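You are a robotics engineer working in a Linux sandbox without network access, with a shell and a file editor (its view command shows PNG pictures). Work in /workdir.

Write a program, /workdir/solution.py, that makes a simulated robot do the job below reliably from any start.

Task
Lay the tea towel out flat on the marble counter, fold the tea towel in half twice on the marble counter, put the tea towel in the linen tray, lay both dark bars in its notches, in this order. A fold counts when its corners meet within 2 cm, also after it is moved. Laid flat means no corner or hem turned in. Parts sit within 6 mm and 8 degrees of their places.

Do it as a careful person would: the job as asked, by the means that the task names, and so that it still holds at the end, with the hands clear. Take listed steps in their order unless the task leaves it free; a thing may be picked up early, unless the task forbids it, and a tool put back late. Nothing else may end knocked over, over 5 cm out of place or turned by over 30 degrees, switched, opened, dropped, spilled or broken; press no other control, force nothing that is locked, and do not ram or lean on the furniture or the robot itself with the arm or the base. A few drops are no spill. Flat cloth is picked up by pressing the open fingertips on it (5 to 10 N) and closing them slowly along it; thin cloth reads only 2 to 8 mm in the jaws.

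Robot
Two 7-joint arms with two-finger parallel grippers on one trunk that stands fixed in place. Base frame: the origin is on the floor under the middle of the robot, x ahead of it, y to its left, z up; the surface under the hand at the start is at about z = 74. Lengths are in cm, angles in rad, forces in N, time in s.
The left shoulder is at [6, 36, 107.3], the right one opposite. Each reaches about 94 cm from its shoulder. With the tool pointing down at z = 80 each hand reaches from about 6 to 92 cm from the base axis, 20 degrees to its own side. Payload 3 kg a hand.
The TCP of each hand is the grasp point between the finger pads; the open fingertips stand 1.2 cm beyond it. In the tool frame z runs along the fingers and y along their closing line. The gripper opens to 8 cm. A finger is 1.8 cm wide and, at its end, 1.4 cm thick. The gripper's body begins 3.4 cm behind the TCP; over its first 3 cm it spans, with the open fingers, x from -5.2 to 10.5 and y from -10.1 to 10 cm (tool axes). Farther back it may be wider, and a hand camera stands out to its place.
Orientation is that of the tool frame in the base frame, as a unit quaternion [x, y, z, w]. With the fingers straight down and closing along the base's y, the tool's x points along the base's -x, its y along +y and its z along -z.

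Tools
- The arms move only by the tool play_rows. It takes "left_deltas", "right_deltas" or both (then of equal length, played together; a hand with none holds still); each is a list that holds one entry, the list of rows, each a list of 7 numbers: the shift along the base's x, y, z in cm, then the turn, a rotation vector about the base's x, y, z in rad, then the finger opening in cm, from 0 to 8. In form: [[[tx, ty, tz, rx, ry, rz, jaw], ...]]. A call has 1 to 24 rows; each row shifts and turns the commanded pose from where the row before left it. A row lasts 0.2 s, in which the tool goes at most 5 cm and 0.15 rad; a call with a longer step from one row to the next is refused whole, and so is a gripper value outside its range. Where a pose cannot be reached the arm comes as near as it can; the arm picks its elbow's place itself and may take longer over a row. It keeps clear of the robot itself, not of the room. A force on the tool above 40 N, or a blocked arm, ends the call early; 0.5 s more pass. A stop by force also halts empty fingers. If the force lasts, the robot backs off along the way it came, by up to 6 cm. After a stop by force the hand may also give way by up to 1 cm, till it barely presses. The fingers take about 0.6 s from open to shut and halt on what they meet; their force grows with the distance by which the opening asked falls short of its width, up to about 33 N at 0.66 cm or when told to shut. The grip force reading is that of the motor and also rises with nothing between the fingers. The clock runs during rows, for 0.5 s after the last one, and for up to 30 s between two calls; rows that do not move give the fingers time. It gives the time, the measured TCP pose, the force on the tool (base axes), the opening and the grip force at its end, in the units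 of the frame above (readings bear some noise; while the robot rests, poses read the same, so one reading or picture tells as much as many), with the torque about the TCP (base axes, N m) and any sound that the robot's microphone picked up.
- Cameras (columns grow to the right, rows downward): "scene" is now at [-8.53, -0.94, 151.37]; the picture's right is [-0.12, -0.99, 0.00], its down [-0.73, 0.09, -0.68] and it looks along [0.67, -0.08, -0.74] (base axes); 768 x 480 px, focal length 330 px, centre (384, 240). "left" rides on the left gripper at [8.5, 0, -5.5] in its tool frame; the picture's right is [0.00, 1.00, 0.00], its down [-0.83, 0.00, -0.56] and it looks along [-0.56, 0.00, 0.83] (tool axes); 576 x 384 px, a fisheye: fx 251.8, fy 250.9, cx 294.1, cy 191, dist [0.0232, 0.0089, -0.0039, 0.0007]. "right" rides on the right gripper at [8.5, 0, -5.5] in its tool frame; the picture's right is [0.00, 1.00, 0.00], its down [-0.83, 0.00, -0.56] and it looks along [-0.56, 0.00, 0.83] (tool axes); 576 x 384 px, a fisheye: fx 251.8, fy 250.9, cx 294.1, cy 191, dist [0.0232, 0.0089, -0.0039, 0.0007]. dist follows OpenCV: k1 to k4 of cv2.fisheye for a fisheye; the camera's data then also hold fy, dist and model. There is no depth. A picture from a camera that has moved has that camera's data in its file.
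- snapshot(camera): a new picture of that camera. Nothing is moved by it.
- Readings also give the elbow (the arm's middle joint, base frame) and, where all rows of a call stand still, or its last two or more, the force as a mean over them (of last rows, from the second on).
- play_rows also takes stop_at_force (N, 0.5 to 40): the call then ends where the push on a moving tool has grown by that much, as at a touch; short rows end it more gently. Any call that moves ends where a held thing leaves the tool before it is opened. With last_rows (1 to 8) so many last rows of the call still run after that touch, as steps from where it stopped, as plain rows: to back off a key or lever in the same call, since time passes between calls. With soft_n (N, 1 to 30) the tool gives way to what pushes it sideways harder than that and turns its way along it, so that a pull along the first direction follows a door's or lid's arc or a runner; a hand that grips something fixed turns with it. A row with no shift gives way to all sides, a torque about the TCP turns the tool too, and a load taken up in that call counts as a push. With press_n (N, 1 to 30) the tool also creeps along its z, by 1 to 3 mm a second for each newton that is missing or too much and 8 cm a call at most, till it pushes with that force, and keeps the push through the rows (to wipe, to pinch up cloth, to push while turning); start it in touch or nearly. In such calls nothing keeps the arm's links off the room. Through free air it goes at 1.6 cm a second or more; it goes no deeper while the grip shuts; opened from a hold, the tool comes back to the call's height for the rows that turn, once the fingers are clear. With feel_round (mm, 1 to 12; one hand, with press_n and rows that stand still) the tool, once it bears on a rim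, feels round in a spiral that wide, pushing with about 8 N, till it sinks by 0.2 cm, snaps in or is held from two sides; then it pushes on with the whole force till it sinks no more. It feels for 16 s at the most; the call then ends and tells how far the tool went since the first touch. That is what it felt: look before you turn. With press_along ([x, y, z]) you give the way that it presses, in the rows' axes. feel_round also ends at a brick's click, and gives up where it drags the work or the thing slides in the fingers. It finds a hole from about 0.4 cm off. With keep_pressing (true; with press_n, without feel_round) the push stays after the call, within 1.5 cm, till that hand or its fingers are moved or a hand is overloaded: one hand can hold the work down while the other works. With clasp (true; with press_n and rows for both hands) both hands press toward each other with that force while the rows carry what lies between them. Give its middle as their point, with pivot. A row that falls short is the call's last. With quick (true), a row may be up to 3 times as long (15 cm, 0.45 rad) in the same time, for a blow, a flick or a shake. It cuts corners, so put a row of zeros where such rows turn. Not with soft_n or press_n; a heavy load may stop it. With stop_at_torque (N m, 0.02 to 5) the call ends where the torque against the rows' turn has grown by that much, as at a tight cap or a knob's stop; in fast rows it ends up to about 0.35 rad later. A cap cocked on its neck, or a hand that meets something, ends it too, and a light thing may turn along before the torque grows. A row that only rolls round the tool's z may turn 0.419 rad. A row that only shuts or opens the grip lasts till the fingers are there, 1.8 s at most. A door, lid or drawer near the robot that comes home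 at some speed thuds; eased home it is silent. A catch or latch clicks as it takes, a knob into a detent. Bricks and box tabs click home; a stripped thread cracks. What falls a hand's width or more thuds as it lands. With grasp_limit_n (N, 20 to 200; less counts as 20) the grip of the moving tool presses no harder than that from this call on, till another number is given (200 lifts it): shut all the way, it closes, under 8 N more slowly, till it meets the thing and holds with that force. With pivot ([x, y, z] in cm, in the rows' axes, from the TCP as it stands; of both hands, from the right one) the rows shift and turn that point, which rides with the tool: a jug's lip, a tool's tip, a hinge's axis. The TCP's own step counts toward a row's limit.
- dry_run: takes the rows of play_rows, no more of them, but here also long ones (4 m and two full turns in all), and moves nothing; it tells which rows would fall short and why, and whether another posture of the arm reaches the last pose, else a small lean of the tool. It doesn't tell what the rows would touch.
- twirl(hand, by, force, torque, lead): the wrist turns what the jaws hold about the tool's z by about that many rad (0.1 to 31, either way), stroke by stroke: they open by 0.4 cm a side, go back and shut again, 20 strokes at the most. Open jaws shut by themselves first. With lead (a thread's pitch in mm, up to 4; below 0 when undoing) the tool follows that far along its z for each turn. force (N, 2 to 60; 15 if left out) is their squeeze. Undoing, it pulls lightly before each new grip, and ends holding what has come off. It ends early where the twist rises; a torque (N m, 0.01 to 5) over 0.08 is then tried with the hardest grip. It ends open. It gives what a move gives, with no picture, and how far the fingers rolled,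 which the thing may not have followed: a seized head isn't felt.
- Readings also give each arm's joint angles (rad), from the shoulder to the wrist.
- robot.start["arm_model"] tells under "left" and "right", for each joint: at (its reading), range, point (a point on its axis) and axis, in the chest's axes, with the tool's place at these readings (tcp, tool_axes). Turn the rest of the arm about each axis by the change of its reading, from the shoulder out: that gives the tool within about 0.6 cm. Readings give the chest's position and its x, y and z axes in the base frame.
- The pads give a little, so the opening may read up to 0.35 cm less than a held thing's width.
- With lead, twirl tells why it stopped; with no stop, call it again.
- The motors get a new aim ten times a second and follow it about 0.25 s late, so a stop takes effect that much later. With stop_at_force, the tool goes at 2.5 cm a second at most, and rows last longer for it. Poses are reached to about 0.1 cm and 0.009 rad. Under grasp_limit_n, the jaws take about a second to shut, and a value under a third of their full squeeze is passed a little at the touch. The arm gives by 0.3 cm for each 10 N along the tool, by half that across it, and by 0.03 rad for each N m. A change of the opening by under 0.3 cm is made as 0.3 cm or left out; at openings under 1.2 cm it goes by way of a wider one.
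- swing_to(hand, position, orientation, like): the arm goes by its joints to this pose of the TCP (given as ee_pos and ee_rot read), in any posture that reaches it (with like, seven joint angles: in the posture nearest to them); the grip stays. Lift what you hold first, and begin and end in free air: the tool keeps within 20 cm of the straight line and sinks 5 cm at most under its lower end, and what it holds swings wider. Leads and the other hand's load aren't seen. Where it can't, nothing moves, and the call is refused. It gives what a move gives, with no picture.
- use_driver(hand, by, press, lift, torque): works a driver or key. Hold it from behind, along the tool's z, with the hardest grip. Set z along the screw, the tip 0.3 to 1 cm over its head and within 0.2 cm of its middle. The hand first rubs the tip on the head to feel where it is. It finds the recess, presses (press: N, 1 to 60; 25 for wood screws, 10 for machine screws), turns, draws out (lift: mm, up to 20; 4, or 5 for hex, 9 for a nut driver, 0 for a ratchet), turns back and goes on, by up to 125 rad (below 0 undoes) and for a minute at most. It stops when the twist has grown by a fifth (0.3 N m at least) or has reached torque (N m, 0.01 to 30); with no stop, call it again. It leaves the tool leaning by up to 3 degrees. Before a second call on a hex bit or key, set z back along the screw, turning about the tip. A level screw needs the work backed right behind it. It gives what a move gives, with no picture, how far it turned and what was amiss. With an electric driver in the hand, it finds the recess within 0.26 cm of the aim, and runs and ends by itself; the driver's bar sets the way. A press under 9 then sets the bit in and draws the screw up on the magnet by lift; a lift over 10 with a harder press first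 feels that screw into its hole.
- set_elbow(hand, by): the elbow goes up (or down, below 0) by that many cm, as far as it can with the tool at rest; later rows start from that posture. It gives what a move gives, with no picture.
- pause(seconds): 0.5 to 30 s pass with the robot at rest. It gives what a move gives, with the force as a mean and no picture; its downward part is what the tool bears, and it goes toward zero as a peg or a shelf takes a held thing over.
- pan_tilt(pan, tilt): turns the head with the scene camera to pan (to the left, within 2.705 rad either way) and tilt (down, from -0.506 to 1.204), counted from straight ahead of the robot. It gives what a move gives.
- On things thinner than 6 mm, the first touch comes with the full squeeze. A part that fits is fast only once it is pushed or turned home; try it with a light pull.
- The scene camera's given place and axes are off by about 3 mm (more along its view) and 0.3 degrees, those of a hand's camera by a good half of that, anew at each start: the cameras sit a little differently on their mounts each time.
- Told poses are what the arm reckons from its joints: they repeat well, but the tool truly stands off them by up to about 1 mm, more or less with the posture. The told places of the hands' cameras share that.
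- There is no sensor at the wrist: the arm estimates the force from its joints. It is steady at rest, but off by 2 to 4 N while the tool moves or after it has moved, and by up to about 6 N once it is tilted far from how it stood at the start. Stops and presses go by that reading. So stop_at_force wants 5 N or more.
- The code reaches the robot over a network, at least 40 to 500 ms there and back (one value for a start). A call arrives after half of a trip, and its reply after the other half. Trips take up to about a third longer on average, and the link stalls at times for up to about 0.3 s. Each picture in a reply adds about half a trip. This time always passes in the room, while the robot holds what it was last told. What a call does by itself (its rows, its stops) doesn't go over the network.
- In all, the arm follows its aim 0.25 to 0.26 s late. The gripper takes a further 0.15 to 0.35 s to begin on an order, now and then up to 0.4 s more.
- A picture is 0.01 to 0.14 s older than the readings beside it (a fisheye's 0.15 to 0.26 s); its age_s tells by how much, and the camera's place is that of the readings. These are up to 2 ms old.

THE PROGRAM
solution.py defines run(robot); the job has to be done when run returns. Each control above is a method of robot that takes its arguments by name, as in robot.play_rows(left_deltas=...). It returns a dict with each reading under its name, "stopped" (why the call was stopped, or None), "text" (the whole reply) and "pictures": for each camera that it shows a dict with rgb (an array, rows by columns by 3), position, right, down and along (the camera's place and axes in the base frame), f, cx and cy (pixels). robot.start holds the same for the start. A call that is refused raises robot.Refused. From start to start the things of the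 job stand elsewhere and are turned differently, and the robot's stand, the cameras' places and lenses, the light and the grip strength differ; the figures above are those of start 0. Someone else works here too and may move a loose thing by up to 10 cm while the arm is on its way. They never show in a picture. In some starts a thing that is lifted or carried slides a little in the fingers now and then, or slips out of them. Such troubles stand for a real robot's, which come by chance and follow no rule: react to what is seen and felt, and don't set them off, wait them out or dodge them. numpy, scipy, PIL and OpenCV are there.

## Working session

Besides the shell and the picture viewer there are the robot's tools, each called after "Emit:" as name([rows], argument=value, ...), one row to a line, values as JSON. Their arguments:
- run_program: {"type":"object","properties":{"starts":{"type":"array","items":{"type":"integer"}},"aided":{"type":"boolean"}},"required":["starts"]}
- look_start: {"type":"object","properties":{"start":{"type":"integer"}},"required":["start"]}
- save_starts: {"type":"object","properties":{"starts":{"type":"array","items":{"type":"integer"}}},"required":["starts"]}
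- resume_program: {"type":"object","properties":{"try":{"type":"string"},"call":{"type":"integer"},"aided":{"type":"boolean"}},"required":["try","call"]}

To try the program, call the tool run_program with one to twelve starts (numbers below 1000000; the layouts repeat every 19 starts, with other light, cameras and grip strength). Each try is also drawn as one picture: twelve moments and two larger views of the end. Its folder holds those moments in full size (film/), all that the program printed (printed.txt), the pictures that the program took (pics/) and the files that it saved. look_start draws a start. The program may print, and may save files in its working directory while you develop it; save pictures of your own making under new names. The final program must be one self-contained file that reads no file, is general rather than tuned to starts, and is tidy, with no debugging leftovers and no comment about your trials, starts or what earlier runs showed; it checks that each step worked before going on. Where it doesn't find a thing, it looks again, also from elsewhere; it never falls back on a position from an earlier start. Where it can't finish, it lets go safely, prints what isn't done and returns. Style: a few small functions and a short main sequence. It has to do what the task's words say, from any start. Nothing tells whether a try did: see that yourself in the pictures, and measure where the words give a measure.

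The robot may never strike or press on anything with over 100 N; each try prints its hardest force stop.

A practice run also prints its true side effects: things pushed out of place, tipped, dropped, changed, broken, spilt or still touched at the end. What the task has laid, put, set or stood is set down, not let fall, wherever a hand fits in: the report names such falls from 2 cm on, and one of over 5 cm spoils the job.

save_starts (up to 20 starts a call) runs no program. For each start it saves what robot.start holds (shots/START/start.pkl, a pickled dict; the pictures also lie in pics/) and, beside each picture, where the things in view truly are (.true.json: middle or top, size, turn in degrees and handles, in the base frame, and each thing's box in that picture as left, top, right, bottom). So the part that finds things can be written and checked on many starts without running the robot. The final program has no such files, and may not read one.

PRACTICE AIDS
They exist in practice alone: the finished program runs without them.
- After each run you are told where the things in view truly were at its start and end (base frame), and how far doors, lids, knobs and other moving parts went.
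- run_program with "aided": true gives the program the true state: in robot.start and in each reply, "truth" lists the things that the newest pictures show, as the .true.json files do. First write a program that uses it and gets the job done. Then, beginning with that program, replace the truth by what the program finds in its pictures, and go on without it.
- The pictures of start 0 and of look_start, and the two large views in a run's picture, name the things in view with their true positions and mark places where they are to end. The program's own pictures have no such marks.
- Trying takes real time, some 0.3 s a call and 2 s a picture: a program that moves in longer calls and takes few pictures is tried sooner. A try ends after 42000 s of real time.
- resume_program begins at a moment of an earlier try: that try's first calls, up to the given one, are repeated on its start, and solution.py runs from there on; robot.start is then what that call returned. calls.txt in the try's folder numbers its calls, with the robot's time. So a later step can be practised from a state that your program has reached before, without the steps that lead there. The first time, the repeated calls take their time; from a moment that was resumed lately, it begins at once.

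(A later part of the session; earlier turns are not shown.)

```bash
cd /workdir && cat src/p4_towel.py
```

```text
# ---------------------------------------------------------------- finding the way about

Site = namedtuple("Site", "front left back lane")


def first_sight(arms):
    for tilt in (0.85, 0.7, 1.0, 0.85):
        counter = find_counter(arms.look("scene"))
        if counter:
            return counter
        arms.robot.pan_tilt(pan=0, tilt=tilt)
    raise Trouble("the marble counter does not show")


def look_with_both(arms, x, y, z):
    arms.move(left=[pose((x, y + 22), z, 0)], right=[pose((x, y - 22), z, 0)])
    arms.rest(0.5)
    return [arms.look(hand) for hand in HANDS]


def survey(arms):
    """The marble's edges, how far back it is free, and the y of the middle of the towel's place."""
    rough = first_sight(arms)
    fronts = [seen.front for seen in map(find_counter, look_with_both(arms, rough.front + 11, rough.left - 50, 107))
              if seen and abs(seen.front - rough.front - 1.5) < 2.5]
    counter = Counter(max(fronts, default=rough.front + 1.5) + 0.25, rough.left)
    card = find_card(look_with_both(arms, counter.front + 23, counter.left - 46, 116), counter)
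    lane = np.clip(counter.left - 34, 8, 21)
    back = min([counter.front + 45] + [x for x, y in card if y > lane - 24])
    return Site(*counter, max(back, counter.front + 30), lane)


def parked(site, hand):
    return pose((site.front + 10, site.lane + {"left": 26, "right": -44}[hand]), 104, 0)


def see_cloth(arms, site, hand, z=TOP + 0.1):
    cloth = Cloth(arms.look(hand), site, z)
    if cloth.mask.sum() < 60 * cloth.res ** 2:
        raise Trouble("the towel does not show")
    return cloth


def view(arms, site, hand, at, height, z=TOP + 0.1):
    """The towel at the level z, as one hand's camera sees it from over a place."""
    arms.jaw[hand] = 1.5
    arms.move(**{hand: [pose((max(at[0], NEAREST), at[1]), height, 0)]})
    return see_cloth(arms, site, hand, z)


def overview(arms, site):
    """The towel as seen from over its place, or else from over the tray."""
    arms.move(right=[parked(site, "right")])
    with suppress(Trouble):
        cloth = view(arms, site, "left", (site.front + 12, site.lane + 2), 107)
        if cloth.points(cloth.mask)[:, 1].mean() > site.lane - 28:
            return cloth
    arms.move(left=[parked(site, "left")])
    return view(arms, site, "right", (site.front + 12, site.lane - 44), 107)


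def abreast(y, span, *points):
    """Paths for both hands, facing each other, through points (x, z) or (x, z, lean)."""
    return {hand: [pose((x, y + side * span / 2), z, -90 * side, -side * sum(lean)) for x, z, *lean in points]
            for hand, side in zip(HANDS, (1, -1))}


def put_down(arms, site):
    """Lower what cloth the hands hold on to the counter, and take them clear."""
    paths = {}
    for hand in HANDS:
        if arms.holds(hand) and (arms.at(hand)[2] > 82 or arms.at(hand)[0] < site.front):
            start = arms.aloft(hand, 88)
            spot = pose((site.front + 14, np.clip(start[1], site.lane - 18, site.lane + 18)), *start[2:])
            paths[hand] = [start, spot, raised(spot, 81)]
    with suppress(Trouble):
        arms.move(step=3, **paths)
    with suppress(Trouble):
        arms.release(4, *HANDS)


# ---------------------------------------------------------------- spreading the towel

def long_edge(corner):
    """The point of the long hem that is pinched to hold a corner."""
    across = left_of(corner.long)
    return Edge(corner.at + INSET * corner.long, corner.long, across * np.sign(across @ corner.short))


def handed(corner, hand):
    """The corner with that hem taken as its long one which the hand would hold at the front of the flat towel."""
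    if (left_of(corner.long) @ corner.short > 0) == (hand == "left"):
        return corner
    return corner._replace(long=corner.short, short=corner.long)


def can_pinch(site, hand, corner):
    spot = over(hand, long_edge(handed(corner, hand)), TOUCH)
    return (np.linalg.norm(spot[:2] - SHOULDER[hand][:2]) < 80 and abs(spot[3] - MID_YAW[hand]) < 155
            and site.front - 1.5 < spot[0] < site.back - 9)


def draw_in(arms, site, hand, corner):
    """Slide a corner inward if it lies so near the counter's edge that a finger would miss the top."""
    edge = long_edge(corner)
    lack = site.front + 0.3 - (edge.at - 2 * edge.inward)[0]
    if lack < 0:
        return corner
    x, y = corner.at + 5 * unit(corner.long + corner.short)
    at, slide = np.array([max(x, site.front + 2), y]), (lack + 1.5) * way(0)
    arms.stroke(PUSH, 0, **{hand: (pose(at, TOUCH, 0), pose(at + slide, TOUCH, 0))})
    return corner._replace(at=corner.at + slide)


def pinch_corners(arms, site, **corners):
    """Hover over the corners and pinch them if they lie open in a close picture; tell whether they did."""
    corners = {hand: draw_in(arms, site, hand, handed(corner, hand)) for hand, corner in corners.items()}
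    arms.jaw.update(dict.fromkeys(corners, 6))
    arms.move(**{hand: [over(hand, long_edge(corner), z) for z in (max(arms.at(hand)[2] - 8, 88), 87)]
                 for hand, corner in corners.items()})
    edges = {}
    for hand, corner in corners.items():
        again = [handed(c, hand) for c in find_corners(Cloth(arms.look(hand), site), CLEAR)]
        again = [c for c in again if np.linalg.norm(c.at - corner.at) < 3 and c.long @ corner.long > 0.8]
        if not again:
            return False
        edges[hand] = long_edge(again[0])
    arms.pinch(4.8, **edges)
    return True


def pinch_tip(arms, hand, cloth, outward):
    """Pinch the part of the towel that stands out farthest in a direction."""
    along = way(MID_YAW[hand] + (heading(outward) - MID_YAW[hand]) % 180 - 90)
    edge = Edge(tip_of(cloth, outward)[0], along, -outward)
    arms.move(**{hand: [over(hand, edge, max(arms.at(hand)[2] - 8, 92))]})
    arms.pinch(5.4, **{hand: edge})


def pinch_flap(arms, site, cloth):
    """Pinch one of the narrowest tips of the towel's outline with the left hand."""
    tips = [(outward, *tip_of(cloth, outward)) for outward in map(way, range(0, 360, 15))]
    tips = [(area * np.random.uniform(1, 1.5), outward) for outward, (x, y), area in tips
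            if site.front + 1 - 2 * outward[0] < x < site.back - 9 and site.lane - 24 < y < site.left - 3]
    if not tips:
        return fetch_towel(arms, site, cloth)
    pinch_tip(arms, "left", cloth, min(tips, key=lambda tip: tip[0])[1])


def fetch_towel(arms, site, cloth):
    """Pinch a towel that has strayed from its place anywhere, to bring it back."""
    points = cloth.points(~cloth.grown(~cloth.mask, 3) & (cloth.x > site.front + 1))
    if not len(points):
        raise Trouble("the towel is out of reach")
    at = points[np.argmin(np.linalg.norm(points - points.mean(0) - np.random.normal(0, 2, 2), axis=1))]
    hand = "left" if at[1] > site.lane - 20 else "right"
    arms.move(**{other: [pose((max(at[0], NEAREST), at[1]), 100, 0) if other == hand else parked(site, other)] for other in HANDS})
    arms.pinch(6, **{hand: Edge(at, way(0), np.zeros(2))})
    arms.rise(hand, z=122)
    raise Trouble("the towel has to come back to its place")


def trail(arms, site):
    """Hang the towel from the left hand and draw it along the counter, so that its lowest corner trails behind."""
    x, end = site.front + 13, min(site.left - 4, site.lane + 28)
    arms.move(left=[pose((x, arms.at("left")[1]), 104, arms.here("left")[3]), pose((x, end - 39), 138, -90),
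                    pose((x, end - 54), 136, -90)], right=[parked(site, "right")] * 3)
    arms.rest(1)
    arms.move(step=3, left=[pose((x, end - 50), 132, -90), pose((x, end - 21), 122, -90), pose((x, end), 101, -90)])


def pinch_tail(arms, site):
    """Pinch the trailing end with the right hand."""
    head = arms.at("left")[1]
    cloth = view(arms, site, "right", (site.front + 11, head - 42), 102)
    if head - tip_of(cloth, way(-90))[0][1] < 15:
        raise Trouble("the towel does not trail")
    pinch_tip(arms, "right", cloth, way(-90))


def lay_diagonal(arms, site):
    """Stretch the towel, held by opposite corners, and lay it as a triangle whose free corners point at the robot."""
    y, span = min(site.lane + 29, site.left - 5) - 25, np.clip(np.linalg.norm(arms.at("left") - arms.at("right")), 27.5, 46)
    near, far = max(site.front - 3, NEAREST - 2), min(site.front + 30, site.back - 7)
    arms.rise("right", z=82)
    arms.move(**abreast(y, span, (site.front + 10, 108), (near, 106)))
    arms.feel(8, **abreast(y, 51, (near, 106)))
    span = arms.at("left")[1] - arms.at("right")[1] - 2
    arms.move(step=2.5, **abreast(y, span, (near, 100), (near + 7, 96), (far, 84)))
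    arms.release(4, "right")


def pinch_mate(arms, site):
    """Pinch the triangle's free corner that shares a long hem with the one in the left hand, if it lies on top."""
    held = arms.at("left")[:2]
    cloth = view(arms, site, "right", (site.front + 9, held[1] - 36), 101)
    for corner in (handed(c, "right") for c in find_corners(cloth, CLEAR)):
        hem = held - corner.at
        if (SHORT + 0.5 < np.linalg.norm(hem) < LONG + 1 and hem[0] > 7 and unit(hem) @ corner.long > 0.8
                and can_pinch(site, "right", corner) and lies_on_top(cloth, corner)):
            return pinch_corners(arms, site, right=corner)
    return False


def lay_flat(arms, site):
    """Hang the towel by its long hem and lay it down toward the robot."""
    arms.rise(*HANDS, z=84)
    arms.move(**abreast(site.lane, 35, (site.front + 14, 115)))
    arms.feel(10, **abreast(site.lane, SPAN, (site.front + 14, 115)))
    span = arms.at("left")[1] - arms.at("right")[1]
    if span < 38:
        raise Trouble("the hands hold no long hem")
    x = np.clip(site.back + 2.5, site.front + 37.5, site.front + 42)
    arms.move(step=3, **abreast(site.lane, span, (x, 113, 10), (x, 110.5, 10)))
    arms.rest(1.5)
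    arms.move(step=3.5, **abreast(site.lane, span, (x - 8, 105.5, 10), (x - 33.5, 79.8),
                                  (min(x - 33.5, front_line(site) + 4), 79.8)))
    arms.release(5, *HANDS)


def front_line(site):
    """The x at which the spread towel's near hem belongs: behind the counter's edge if there is room for that."""
    return np.clip(site.back - SHORT - 0.5, site.front - 2.5, site.front + 1.5)


def slide_sheet(arms, site, points, x):
    """Press on the spread towel at two points and slide them till they lie abreast at x."""
    goals = np.c_[[x, x], site.lane + np.array([0.5, -0.5]) * np.linalg.norm(points[0] - points[1])]
    arms.stroke(PUSH, 8, **{hand: (pose(at, TOUCH, 0), pose(goal, TOUCH, 0)) for hand, at, goal in zip(HANDS, points, goals)})


def smooth(arms, site, sheet):
    """Slide the towel till its near hem hangs over the counter's edge and falls open, and draw it back."""
    slide_sheet(arms, site, sheet.at([14, -14], [-8.5] * 2), site.front + 2)
    depth = min(30, site.back - 5 - front_line(site))
    slide_sheet(arms, site, np.array([(site.front - 7 + depth, site.lane + y) for y in (14, -14)]), front_line(site) + depth)


def square_up(arms, site, sheet):
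    """Slide the spread towel on to its place."""
    depth = 9 if sheet_corners(sheet)[:2, 0].mean() > front_line(site) + 2 else min(28, site.back - 6 - front_line(site))
    slide_sheet(arms, site, sheet.at([14, -14], [depth - SHORT / 2] * 2), front_line(site) + depth + 0.5)


def spread_by_hem(arms, site, cloth, sheet):
    """Lay a nearly flat towel down anew by its two near corners, if they lie open."""
    corners = find_corners(cloth, CLEAR + 0.03)
    hem = {hand: c for hand, at in zip(HANDS, sheet_corners(sheet)) for c in corners
           if np.linalg.norm(c.at - at) < 2 and can_pinch(site, hand, c)}
    if len(hem) < 2 or not pinch_corners(arms, site, **hem):
        return False
    lay_flat(arms, site)
    return True


def spread_by_corner(arms, site, cloth):
    """From one corner, get the one opposite, then the other end of its long hem, and lay the towel down.

    Where a corner does not show, the towel is left stretched out, which brings others to light.
    """
    corners = [c for c in find_corners(cloth, CLEAR + 0.02) if can_pinch(site, "left", c) and c.at[1] > site.lane - 20]
    corners.sort(key=lambda c: c.misfit + 0.02 * (handed(c, "left") is not c) + 0.002 * (c.at[0] - c.at[1]))
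    arms.move(right=[arms.aloft("right", 95), parked(site, "right")])
    by_corner = any(pinch_corners(arms, site, left=corner) for corner in corners[:3])
    if not by_corner:
        pinch_flap(arms, site, overview(arms, site))
    trail(arms, site)
    pinch_tail(arms, site)
    lay_diagonal(arms, site)
    if by_corner and pinch_mate(arms, site):
        lay_flat(arms, site)
    else:
        arms.release(4, "left")


def in_place(site, sheet):
    near = sheet_corners(sheet)[:2]
    behind = near[:, 0] - front_line(site)
    return -1.8 < behind.min() and behind.max() < 7 and np.ptp(behind) < 5 and abs(near[:, 1].mean() - site.lane) < 6


def spread(arms, site):
    """Lay the towel out flat, and give how it lies."""
    remedies = 0
    for done in arms.attempts(ROUNDS):
        cloth, sheet = overview(arms, site), None
        with suppress(Trouble):
            sheet = fit_sheet(cloth, site)
        try:
            if not sheet or sheet.misfit > 0.11 or remedies > 3:
                remedies = 0
                spread_by_corner(arms, site, cloth)
            elif unevenness(sheet) > 1 + min(0.08 * done, 0.5):
                remedies += 1
                if remedies % 2 or not spread_by_hem(arms, site, cloth, sheet):
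                    smooth(arms, site, sheet)
            elif not in_place(site, sheet):
                square_up(arms, site, sheet)
            else:
                return sheet
        except Trouble as trouble:
            print("Spreading the towel again:", trouble)
            put_down(arms, site)
    raise Trouble("the towel is not laid flat")
```

```bash
cd /workdir && cat src/p1_see.py; cat dev/spy.py; cat dev/build.sh
```

```text
# ---------------------------------------------------------------- seeing

def project(pic, points):
    """Pixel columns and rows of base-frame points."""
    d = points - np.asarray(pic["position"])
    x, y, z = d @ pic["right"], d @ pic["down"], d @ pic["along"]
    r = np.maximum(np.hypot(x, y), 1e-9)
    t = np.arctan2(r, z)
    if "dist" in pic:
        t = t * (1 + sum(k * t ** (2 * i + 2) for i, k in enumerate(pic["dist"])))
    else:
        t = np.tan(np.minimum(t, 1.5))
    return pic["cx"] + pic["f"] * t * x / r, pic["cy"] + pic.get("fy", pic["f"]) * t * y / r


def marble_white(rgb):
    """The log colour of the marble: the brightest large part of a picture."""
    rgb = cv2.blur(rgb.astype("f"), (5, 5))[:260].reshape(-1, 3)
    rgb = rgb[rgb.max(1) < 250]
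    least = rgb.min(1)
    return np.log(np.median(rgb[least > np.percentile(least, 88)], 0) + 2)


def balanced(pic, white):
    """The picture with its log colours against the marble's."""
    return {**pic, "log": (np.log(cv2.GaussianBlur(pic["rgb"].astype("f"), (0, 0), 0.6) + 2) - white).astype("f")}


def colours(pic, points):
    """Brightness, redness and yellowness at a grid of points, and which of them are in view."""
    u, v = project(pic, points)
    r, g, b = np.moveaxis(cv2.remap(pic["log"], u.astype("f"), v.astype("f"), cv2.INTER_LINEAR), -1, 0)
    rows, cols = pic["log"].shape[:2]
    seen = (u > 1) & (u < cols - 2) & (v > 1) & (v < rows - 2)
    if "dist" in pic:
        seen &= (np.hypot(u - pic["cx"], v - pic["cy"]) < 280) & (v < 325)
    return g, r - g, g - b, seen


class Plan:
    """A picture laid out on a level plane, with rows along x and columns along y."""

    def __init__(self, pic, low, high, z=TOP + 0.1, res=5):
        self.low, self.res = np.array(low, float), res
        self.x, self.y = np.meshgrid(*[np.arange(a, b, 1 / res) for a, b in zip(low, high)], indexing="ij")
        points = np.stack([self.x, self.y, np.full_like(self.x, z)], -1)
        self.light, self.red, self.yellow, self.seen = colours(pic, points)

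    def at(self, image, points):
        return ndimage.map_coordinates(image, ((points - self.low) * self.res).T, order=1, mode="nearest")

    def points(self, mask):
        return np.stack([self.x[mask], self.y[mask]], -1)

    def grown(self, mask, width):
        n = int(width * self.res) | 1
        return cv2.dilate(mask.astype("u1"), cv2.getStructuringElement(cv2.MORPH_ELLIPSE, (n, n))) > 0

    def opened(self, mask, width):
        return self.grown(~self.grown(~mask, width), width)

    def closed(self, mask, width):
        return ~self.opened(~mask, width)


def largest(mask):
    labels, count = ndimage.label(mask)
    return labels == 1 + np.argmax(np.bincount(labels.ravel(), minlength=2)[1:]) if count else mask


class Cloth(Plan):
    """A plan of the towel: tone runs from 0 (no cloth) to 1 (red check), mask is its outline."""

    def __init__(self, pic, counter, z=TOP + 0.1):
        super().__init__(pic, (counter.front - 10, counter.left - 110), (counter.front + 50, counter.left + 6), z)
        beside = (self.x < counter.front + 0.3) | (self.y > counter.left - 0.3)
        checks = self.opened((self.red > 0.55) & (self.yellow < 0.25) & self.seen & ~beside, 0.5)
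        near = self.grown(largest(self.grown(checks, 5)), 4.5)
        tint = self.red + 0.8 * self.yellow
        marble = (self.seen & ~near & ~beside & (np.abs(tint) < 0.15) & (self.light > -1.2)).astype("f")
        spread = lambda image: cv2.GaussianBlur(image, (0, 0), 4 * self.res)
        tint = tint - spread(tint * marble) / (spread(marble) + 1e-4)
        self.tone = (np.log1p(np.clip(tint, 0, 1) / 0.1) / np.log1p(10)).astype("f")
        dull = self.light + self.red < np.where(beside, -0.5, -1.0)
        other = ((self.yellow > np.where(beside, 0.14, 0.2)) | dull) & (self.red < 0.7)
        self.tone[~self.seen | ~near | self.opened(other, 0.3)] = 0
        body = self.opened((self.tone > 0.36) & (self.red > self.yellow) & ~beside, 0.5)
        self.mask = ndimage.binary_fill_holes(largest(self.opened(self.closed(body, 2.4), 1.0)))


def check_pattern(p, q, reds, firsts=(1.32, 1.615)):
    """The tone at p along the long hem and q along the short hem from a corner.

    reds tells for both hems whether the first stripe across them is a red one.
    """
    a, b = [0.5 + (0.5 - red) * np.tanh(2.7 * np.sin(np.pi * (np.maximum(s, 0.5) - first) / STRIPE))
            for s, red, first in zip((p, q), reds, firsts)]
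    inside = (1 + np.tanh(p / 0.2)) * (1 + np.tanh(q / 0.2)) / 4
    return inside * np.minimum(0.22 + 0.3 * (a + b) + 0.4 * a * b, 1)


def corner_weight(p, q):
    """How much each spot round a corner counts: most of all the bare marble next to it."""
    edge = np.minimum(p, q)
    weight = (edge > -2) * (np.maximum(p, q) < 5.2) * np.exp(-(p * p + q * q) / 25) * np.where(edge < -0.3, 2, 1)
    return weight / weight.sum()


Corner = namedtuple("Corner", "at long short misfit")


def fit_corner(cloth, at, long, short, reds):
    """Refine a corner's place and the directions of its hems against the check pattern."""
    p, q = np.mgrid[-1.9:5.2:0.25, -1.9:5.2:0.25].reshape(2, -1)
    model, weight = check_pattern(p, q, reds), corner_weight(p, q)
    spots = lambda s: s[:2] + np.outer(p, s[2:4]) + np.outer(q, s[4:])

    def residual(s):
        error = cloth.at(cloth.tone, spots(s)) - model
        stretch = [np.hypot(*s[2:4]) - 1, np.hypot(*s[4:]) - 1, 0.15 * s[2:4] @ s[4:]]
        return np.r_[np.sqrt(weight) * (error - np.clip(weight @ error, -0.1, 0.1)), 0.3 * np.array(stretch)]

    s = least_squares(residual, np.r_[at, long, short], x_scale=[1, 1, .2, .2, .2, .2], max_nfev=25).x
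    unseen = weight @ (1 - cloth.at(cloth.seen.astype("f"), spots(s)))
    return Corner(s[:2], unit(s[2:4]), unit(s[4:]), np.linalg.norm(residual(s)) + 0.3 * unseen)


def find_corners(cloth, limit):
    """The towel's corners that lie open on the marble, the clearest first."""
    offsets = np.moveaxis(np.mgrid[-7:7.01:2 / cloth.res, -7:7.01:2 / cloth.res], 0, -1)
    small = cv2.GaussianBlur(cloth.tone, (0, 0), 1)[::2, ::2]
    blur = lambda image, kernel: cv2.filter2D(image, -1, kernel.astype("f"), borderType=cv2.BORDER_CONSTANT)
    hems = [np.array([way(a), way(a + span)]) for a in range(0, 360, 10) for span in (78, 98)]
    fits = []
    for reds in product((0, 1), repeat=2):
        errors = []
        for hem in hems:
            p, q = np.moveaxis(offsets @ np.linalg.inv(hem), -1, 0)
            model, weight = check_pattern(p, q, reds, (1.47, 1.47)), corner_weight(p, q)
            errors.append(blur(small ** 2, weight) - 2 * blur(small, weight * model) + (weight * model ** 2).sum())
        error, best = np.min(errors, 0), np.argmin(errors, 0)
        dips = np.argwhere((error == ndimage.minimum_filter(error, 5)) & (error < 0.035))
        for dip in sorted(dips, key=lambda d: error[tuple(d)])[:4]:
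            at, (u, v) = cloth.low + dip * 2 / cloth.res, hems[best[tuple(dip)]]
            fits += [fit_corner(cloth, at, u, v, reds), fit_corner(cloth, at, v, u, reds[::-1])]
    corners = []
    for fit in sorted(fits, key=lambda c: c.misfit):
        if fit.misfit < limit and all(np.linalg.norm(fit.at - c.at) > 4 for c in corners):
            corners.append(fit)
    return corners


def lies_on_top(cloth, corner):
    """Whether the checks run on unbroken along a corner's long hem, as they do where no other layer covers it."""
    def follow(reds):
        shape, misfits = np.r_[corner.at, corner.long, corner.short, np.zeros(4)], []
        for reach in range(6, 19, 3):
            p, q = np.mgrid[0.3:reach:0.3, 0.3:5:0.3].reshape(2, -1)
            model, basis = check_pattern(p, q, reds), np.c_[p ** 0, p, q, p * p / 100, p * q / 100]

            def residual(s):
                error = cloth.at(cloth.tone, basis @ s.reshape(5, 2)) - model
                stretch = np.array([np.hypot(*s[2:4]), np.hypot(*s[4:6])]) - 1
                return np.r_[(error - error.mean()) / np.sqrt(p.size), 0.3 * stretch, 0.02 * s[6:]]

            shape = least_squares(residual, shape, x_scale=[1, 1, .1, .1, .2, .2, 1, 1, 1, 1], max_nfev=15).x
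            misfits.append(np.linalg.norm(residual(shape)))
        return misfits

    return min(map(follow, product((0, 1), repeat=2)))[-1] < 0.115


def tip_of(cloth, outward):
    """The point of the towel that stands out farthest in a direction, and the area of its last 5 cm."""
    points = cloth.points(cloth.opened(cloth.mask, 2))
    depth = (points @ outward).max() - points @ outward
    band = points[np.abs(depth - 2) < 1]
    aside = np.abs((band - points[depth.argmin()]) @ left_of(outward))
    return band[aside < aside.min() + 6].mean(0) + 2 * outward, (depth < 5).sum() / cloth.res ** 2


def outline(cloth, beyond=0.0):
    """The corners of the folded towel, from straight lines along its four sides where they lie past x = beyond."""
    body = cloth.closed(cloth.mask, 6)
    rim = cloth.points(body & cloth.grown(~body, 0.6))
    box, lines = cv2.boxPoints(cv2.minAreaRect(rim.astype("f"))), []
    for a, b in zip(box, np.roll(box, -1, 0)):
        along, across = ((rim - (a + b) / 2) @ v for v in (unit(b - a), left_of(unit(b - a))))
        side = rim[(np.abs(along) < np.linalg.norm(b - a) / 2 - 2) & (np.abs(across) < 3.5) & (rim[:, 0] > beyond)]
        if len(side) < 20:
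            raise Trouble("the towel is out of shape")
        u, v, x, y = cv2.fitLine(side.astype("f"), cv2.DIST_L1, 0, 0.01, 0.001).ravel()
        lines.append([-v, u, v * x - u * y])
    meets = np.cross(lines, np.roll(lines, 1, 0)).astype(float)
    return meets[:, :2] / meets[:, 2:]


def in_order(quad, ahead):
    """A quadrangle's near left, near right, far right and far left corner, as seen looking along ahead."""
    ways = np.array([way(heading(ahead) + turn) for turn in (135, -135, -45, 45)])
    return quad[np.argmax(ways @ np.array([unit(corner - quad.mean(0)) for corner in quad]).T, 1)]


def sides(quad):
    return np.linalg.norm(quad - np.roll(quad, -1, 0), axis=1)


def check_size(quad, length, width, slack):
    if (np.abs(sides(quad) - [length, width] * 2).reshape(2, 2) > slack).any():
        raise Trouble("the towel is out of shape")
    return quad


Sheet = namedtuple("Sheet", "at misfit flaw")


def whole_pattern(p, q, reds):
    """The tone at p along the towel's length and q along its width from its middle."""
    a, b = [0.5 + (0.5 - red) * np.tanh(2.7 * np.sin(np.pi * s / STRIPE)) for s, red in zip((p, q), reds)]
    inside = (1 + np.tanh((LONG / 2 - np.abs(p)) / 0.2)) * (1 + np.tanh((SHORT / 2 - np.abs(q)) / 0.2)) / 4
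    return inside * np.minimum(0.22 + 0.3 * (a + b) + 0.4 * a * b, 1)


def fit_checks(cloth, guess, p, q, front=0.0, back=np.inf):
    """Bend a grid of the towel's check pattern on to the cloth that lies between two values of x.

    The guess holds the place of the towel's middle and the ways of p and q.
    The result gives the places of the pattern's points, and the mean and the worst misfit.
    """
    terms = lambda p, q: np.polynomial.legendre.legvander2d(np.divide(p, LONG / 2), np.divide(q, SHORT / 2), (6, 5))
    basis, orders = terms(p, q).reshape(p.size, -1), np.add.outer(range(7), range(6)).ravel()

    def refine(shape, model, order, blur):
        tone = cv2.GaussianBlur(cloth.tone, (0, 0), blur * cloth.res)
        slopes, stiffness = np.gradient(tone, 1 / cloth.res), np.tile(np.where(orders > order, 1e6, 1 + orders ** 2 / 4), 2)
        for _ in range(12):
            spots = basis @ shape
            on_top = spots[:, 0] > front
            error = (ndimage.gaussian_filter(model, blur / 0.4).ravel() - cloth.at(tone, spots)) * on_top
            slope = np.hstack([basis * (cloth.at(s, spots) * on_top)[:, None] for s in slopes])
            shape = shape + np.linalg.solve(slope.T @ slope + np.diag(stiffness), slope.T @ error).reshape(2, -1).T
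        return error.std(), shape, model, (error * (spots[:, 0] < back)).reshape(p.shape)

    start = np.linalg.lstsq(basis, np.c_[np.ones(p.size), p.ravel(), q.ravel()] @ guess, rcond=None)[0]
    fit = min((refine(start, whole_pattern(p, q, reds), 2, 0.5) for reds in product((0, 1), repeat=2)), key=lambda f: f[0])
    for order, blur in ((4, 0.5), (11, 0.2)):
        fit = refine(fit[1], fit[2], order, blur)
    misfit, shape, _, error = fit
    return Sheet(lambda p, q: (terms(p, q) @ shape).squeeze(), misfit, np.sqrt(ndimage.gaussian_filter(error ** 2, 1.5).max()))


def fit_sheet(cloth, site):
    """The pattern of the spread towel, with p to the left and q to the back; a far hem with no room may be uneven."""
    near_left, near_right, far_right, far_left = check_size(in_order(outline(cloth), way(0)), LONG, SHORT, 7)
    back, room = unit(far_left + far_right - near_left - near_right), site.back - site.front - SHORT + 1.5
    guess = [(far_left + far_right - SHORT * back) / 2, (far_left - far_right) / LONG, back]
    return fit_checks(cloth, guess, *np.mgrid[-23.2:23.3:0.4, -18.2:18.3:0.4], site.front + 0.6, site.back + 2 * room)


def pack_outline(cloth, inward, side, beyond=0.0):
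    """The corners of the twice folded towel, from its open corner on along its long side.

    inward is the rough way from the open corner to the one opposite, side the end that was folded over.
    """
    quad = in_order(outline(cloth, beyond), way(heading(inward) - 52 * side))
    return check_size(quad[[1, 0, 3, 2]] if side > 0 else quad, LONG / 2, SHORT / 2, 2.5)


def fit_pack(cloth, quad):
    """The pattern of the folded towel's top layer, with p and q toward its open corner."""
    ways = np.array([unit(quad[0] + quad[3] - quad[1] - quad[2]), unit(quad[0] + quad[1] - quad[2] - quad[3])])
    return fit_checks(cloth, [quad.mean(0) - (LONG / 4, SHORT / 4) @ ways, *ways], *np.mgrid[2:21.7:0.4, 2:16.5:0.4])


def sheet_corners(sheet, inset=0.0):
    """The near left, near right, far right and far left corner, or the points so far inside of both hems."""
    return sheet.at(np.array([1, -1, -1, 1]) * (LONG / 2 - inset), np.array([-1, -1, 1, 1]) * (SHORT / 2 - inset))


def unevenness(sheet):
    """The worst sign of a crease, a turned-in corner or a turned-in hem: below 1 on a towel that lies flat."""
    quad = sheet_corners(sheet)
    tips = 6 * np.sqrt(2) - np.linalg.norm(quad - sheet_corners(sheet, 6), axis=1)
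    return max(sheet.flaw / 0.26, tips.max() / 0.85, np.max([LONG, SHORT] * 2 - sides(quad)) / 1.0)


# ---- dev wrapper
import builtins, os, sys, traceback, json
START = int(os.getcwd().split("start")[-1]) if "start" in os.getcwd() else 0
def log(*a):
    with open("log.txt", "a") as f: builtins.print(*a, file=f)
def print(*a):
    log("**", *a)
R = lambda v, n=1: str(np.round(np.asarray(v, float), n).tolist()).replace(", ", ",")
class Spy:
    def __init__(s, robot): s.r = robot; s.start = robot.start; s.Refused = robot.Refused; s.n = 0; s.seen = {}; s.truth = robot.start.get("truth")
    def __getattr__(s, name):
        def f(**k):
            r = getattr(s.r, name)(**k); s.n += 1
            who = ">".join(fr.name for fr in traceback.extract_stack()[:-1] if fr.filename == f.__code__.co_filename and fr.name not in ("run", "_run", "play", "trial", "stow_towel", "g", "pinch_corners", "<listcomp>", "<dictcomp>", "<module>"))
            line = f"{s.n} [{r.get('t', 0):.0f}] {who}"
            if name == "snapshot": line += " " + k["camera"]
            else:
                for h in HANDS:
                    if h + "_deltas" in k: line += f" {h[0].upper()}{R(r[h + '_ee_pos'])} F{np.round(r[h + '_force']).astype(int).tolist()} o{r[h + '_opening']}".replace(", ", ",")
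                if r.get("stopped"): line += " STOP " + r["stopped"][:70]
            s.truth = r.get("truth") or s.truth
            new = {}
            for t in r.get("truth") or []:
                if t["name"] == "tea towel": new["T"] = f"{t['own_corners']} {t['lies_open']} {t['top_z']}".replace(", ", ",")
                if t["name"] == "linen tray" and "centre" in t: new["Y"] = R(t["centre"] + [t["yaw"]])
                if t["name"] == "dark bar": new["B"] = (new.get("B", "") + " " + R(t["centre"] + [t["yaw"], t["tilt"]])).strip()
            for key, v in new.items():
                if v != s.seen.get(key): line += f"\n      {key} " + v
                s.seen[key] = v
            log(line)
            return r
        return f
_find = find_corners
def find_corners(cloth, limit=0.2):
    cs = _find(cloth, 0.14)
    log("   corners", [(np.round(c.at, 1).tolist(), round(heading(c.long)), round(heading(c.short)), round(float(c.misfit), 3)) for c in cs[:6]])
    return [c for c in cs if c.misfit < limit]
def spied(name, show, only=lambda caller: True):
    inner = globals()[name]
    def g(*a, **k):
        r = inner(*a, **k)
        if only(sys._getframe(1).f_code.co_name): log("   " + name, show(r, *a))
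        return r
    globals()[name] = g
P = lambda p: p and R(np.r_[p.at, p.angle], 2)
spied("in_order", lambda q, *a: f"{R(q)} sides {R(sides(q))}")
spied("find_boxes", lambda r, pic, c, box: f"{box.size} {box.bottom} " + " ".join(map(P, r)))
spied("fit_box", lambda r, *a: P(r), lambda caller: caller != "find_boxes")
spied("bar_shift", lambda r, *a: r and round(r, 2))
spied("lies_on_top", lambda r, *a: r)
spied("survey", lambda r, *a: R(r))
spied("fit_sheet", lambda r, *a: f"U {unevenness(r):.2f} std {r.misfit:.3f} flaw {r.flaw:.2f} tips {R(8.49 - np.linalg.norm(sheet_corners(r) - sheet_corners(r, 6), axis=1))} sides {R(sides(sheet_corners(r)))} quad {R(sheet_corners(r))}")
_run = globals().get("run")
def run(robot):
    try: (globals().get("trial") or _run)(Spy(robot))
    except Exception:
        log("** " + traceback.format_exc()[-400:].replace("\n", " "))
spied("fit_pack", lambda r, *a: f"std {r.misfit:.3f} flaw {r.flaw:.2f}")
#!/bin/bash
# build.sh [experiment]  -> solution.py ; "final" leaves the wrapper out
cd /workdir
if [ "$1" = final ]; then cat src/p*.py > solution.py; else cat src/p*.py dev/spy.py ${1:+dev/$1.py} > solution.py; fi
python -m py_compile solution.py && wc -l solution.py
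```

```bash
cd /workdir && python3 dev/f2q.py 44 45 46 47 2>&1 | head -150; cat dev/f2q.py; ls dev runs | head -200
```

```text
044_start104  | grip 0.29 0.29 z[76.8, 78.4] 0.29 -> 46.1/46.1 | grip 0.48 0.22 z[74.4, 78.8] 0.22 -> 46.1/46.1 | grip 0.29 0.29 z[76.2, 78.9] 0.29 -> 46.2/46.2
044_start106  | grip 0.29 0.29 z[78.6, 79.3] 0.29 -> 46.4/46.4 | grip 1.01 0.92 z[74.9, 80.4] 0.92 -> 29.1/29.2
046_start20  | grip 0.64 0.62 z[77.1, 77.2] 0.62 -> 1.1/1.8 clamp 0.46 1.1/1.5 tray 0.9/1.4 end 0.9/1.4
046_start27  | grip 1.16 1.16 z[74.2, 79.5] 1.16 -> 22.9/22.9 pat 22.9/22.9
046_start31  | grip 0.84 0.55 z[76.6, 77.6] 0.58 -> 1.1/2.3 pat 1.0/1.5 clamp 0.43 1.1/1.5 tray 5.2/5.3 end 5.2/5.2
047_start38  | grip 0.55 0.31 z[79.3, 80.7] 0.31 -> 45.9/45.9 | grip 0.62 0.35 z[76.1, 78.4] 0.35 -> 5.9/5.9 clamp 0.53 5.3/5.4 tray 5.4/5.5 end 5.4/5.5
047_start39  | grip 0.7 0.68 z[77.7, 78.0] 0.68 -> 0.6/1.3 clamp 0.48 2.8/3.5 tray 2.6/2.8 end 2.6/2.8
047_start41  | grip 0.47 0.2 z[74.5, 76.3] 0.2 -> 45.8/45.8 | grip 0.31 0.31 z[76.9, 78.9] 0.31 -> 45.7/45.7 | grip 0.55 0.2 z[74.3, 76.6] 0.2 -> 45.7/45.7 | grip 0.2 0.2 z[74.6, 80.8] 0.2 -> 45.9/45.9 | grip 0.74 0.47 z[77.0, 77.2] 0.47 -> 2.1/2.4 clamp 0.39 2.0/2.1 tray 2.2/2.2 end 2.2/2.2
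047_start42  | grip 0.72 0.65 z[77.8, 78.0] 0.68 -> 1.8/2.3 clamp 0.43 1.7/1.7 tray 2.8/2.9 end 2.8/2.9
047_start45  | grip 0.65 0.62 z[77.4, 77.4] 0.65 -> 1.2/2.2
047_start48  | grip 0.62 0.28 z[77.9, 78.5] 0.28 -> 45.5/45.5 | grip 0.74 0.19 z[75.1, 78.2] 0.19 -> 45.5/45.5 | grip 1.08 1.02 z[74.3, 77.7] 1.02 -> 45.6/45.6 | grip 0.19 0.19 z[75.0, 78.1] 0.19 -> 45.4/45.4
047_start51  | grip 0.63 0.6 z[75.7, 77.3] 0.61 -> 0.7/2.4 clamp 0.5 0.9/1.1 tray 0.9/1.7 end 0.9/1.7
047_start52  | grip 1.06 1.04 z[76.2, 77.4] 1.04 -> 45.8/45.8 | grip 0.27 0.25 z[74.8, 78.2] 0.25 -> 45.6/45.6 | grip 1.03 0.44 z[77.4, 78.0] 0.4 -> 4.1/5.0 clamp 0.53 4.9/5.0 tray 5.5/5.7 end 5.5/5.7
047_start53  | grip 0.51 0.51 z[77.9, 79.8] 0.51 -> 5.9/5.9 clamp 0.41 5.5/6.2 tray 7.9/7.9 end 7.9/7.9
047_start55  | grip 0.39 0.24 z[79.0, 80.0] 0.24 -> 45.7/45.7 | grip 0.46 0.24 z[76.9, 77.5] 0.24 -> 45.9/45.9 | grip 0.68 0.26 z[78.9, 79.3] 0.26 -> 46.0/46.0 | grip 0.26 0.26 z[75.8, 79.1] 0.26 -> 45.1/45.1 | grip 0.39 0.19 z[75.3, 78.8] 0.19 -> 45.3/45.3 | grip 0.41 0.39 z[77.5, 79.2] 0.41 -> 3.2/3.8
047_start56  | grip 0.23 0.23 z[74.1, 77.0] 0.23 -> 45.6/45.6 | grip 0.61 0.27 z[77.3, 78.1] 0.27 -> 45.5/45.5 | grip 0.7 0.68 z[76.9, 77.6] 0.65 -> 1.5/2.3 clamp 0.43 1.0/1.1 tray 1.2/1.3 end 1.2/1.3 | grip 0.41 0.41 z[77.5, 79.0] 0.41 -> 1.8/2.2 clamp 0.41 1.4/1.5 tray 2.0/2.0 end 2.0/2.0
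import sys,glob,re,numpy as np
# fold 2: opening at the grip and after the first lift, heights of the two corners there, spread at the end
for d in sorted(sum((glob.glob(f'runs/{int(r):03d}_start*') for r in sys.argv[1:]),[])):
    rows=[]
    if not glob.glob(d+'/log.txt'): continue
    for l in open(d+'/log.txt'):
        if l[0].isdigit(): rows.append([l.strip(),rows[-1][1] if rows else None])
        elif l.startswith('      T'): rows[-1][1]=np.array(eval(l.split()[1]))
    out=''
    for i,(l,T) in enumerate(rows):
        w=l.split()[2]; o=re.findall(r' o(\S+)',l)
        sp=lambda k: max(np.linalg.norm((a-b)[:k]) for a in T for b in T)
        if re.search('fold_(end|again).*pinch>grip',w): out+=' | grip '+o[0]
        if re.search('fold_(end|again)>move',w): out+=' '+o[0]+(' z'+str(np.sort(T[:,2])[2:].tolist()) if 'pinch' in rows[i-1][0] else '')
        if re.search('fold_(end|again)>release>rise',w): out+=' -> %.1f/%.1f'%(sp(2),sp(3))
        if re.search('pat>rise',w): out+=' pat %.1f/%.1f'%(sp(2),sp(3))
        if re.search('take_corners>grip',w): out+=' clamp '+o[0]+' %.1f/%.1f'%(sp(2),sp(3))
        if re.search('lay_in_tray>release>rise',w): out+=' tray %.1f/%.1f'%(sp(2),sp(3))
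        if re.search('check_stowed>view>move',w): out+=' end %.1f/%.1f'%(sp(2),sp(3))
    if out: print(d[5:],out)
dev:
base.py
build.sh
chir.py
crop.py
dry.py
e1.py
e10.py
e2.py
e3.py
e4.py
e5.py
e6.py
e7.py
e8.py
e9.py
ed.py
f1.py
f1q.py
f2.py
f2q.py
f3.py
f4.py
fq.py
g1.py
last.py
lays.py
pics.py
pinches.py
sheet.py
smoke.py
smoke2.py
spy.py
story.py
stripv.py
t2.py
t3.py
t4.py
t_bar.py
t_card.py
t_corner.py
t_pack.py
t_sheet.py
t_sheet2.py
t_shift.py
t_top.py
t_tray.py
tails.py
tools.py
trayv.py
tri.py
tt.py
tv.py
var.sh
x1.py
x10.py
x11.py
x12.py
x13.py
x14.py
x2.py
x3.py
x4.py
x5.py
x6.py
x7.py
x8.py
x9.py
zc.py

runs:
002_start0
003_start0
003_start1
003_start7
003_start8
004_start0
004_start1
004_start15
004_start16
004_start4
004_start7
004_start8
004_start9
005_start0
005_start12
005_start18
005_start2
005_start3
005_start6
006_start2
007_start2
008_start2
009_start2
010_start2
011_start2
012_start2
013_start2
014_start0
014_start1
014_start11
014_start13
014_start14
014_start15
014_start2
014_start3
014_start4
014_start7
014_start8
014_start9
015_start0
015_start1
015_start10
015_start15
015_start3
015_start5
015_start7
015_start8
016_start0
016_start1
016_start10
016_start13
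016_start15
016_start2
016_start3
016_start5
016_start7
016_start9
017_start10
018_start10
019_start10
020_start10
021_start10
022_start10
023_start10
024_start10
025_start10
026_start10
027_start10
028_start10
029_start10
030_start10
031_start10
032_start10
033_start10
034_start10
035_start10
036_start10
037_start10
038_start10
039_start10
040_start10
041_start10
042_start0
042_start1
042_start10
042_start11
042_start13
042_start14
042_start15
042_start2
042_start4
042_start6
042_start7
042_start9
043_start100
043_start101
043_start102
043_start103
043_start105
043_start106
044_start100
044_start101
044_start102
044_start104
044_start105
044_start106
045_start11
045_start13
045_start16
045_start2
045_start29
045_start43
046_start19
046_start20
046_start22
046_start25
046_start27
046_start28
046_start31
046_start33
047_start38
047_start39
047_start41
047_start42
047_start45
047_start47
047_start48
047_start51
047_start52
```

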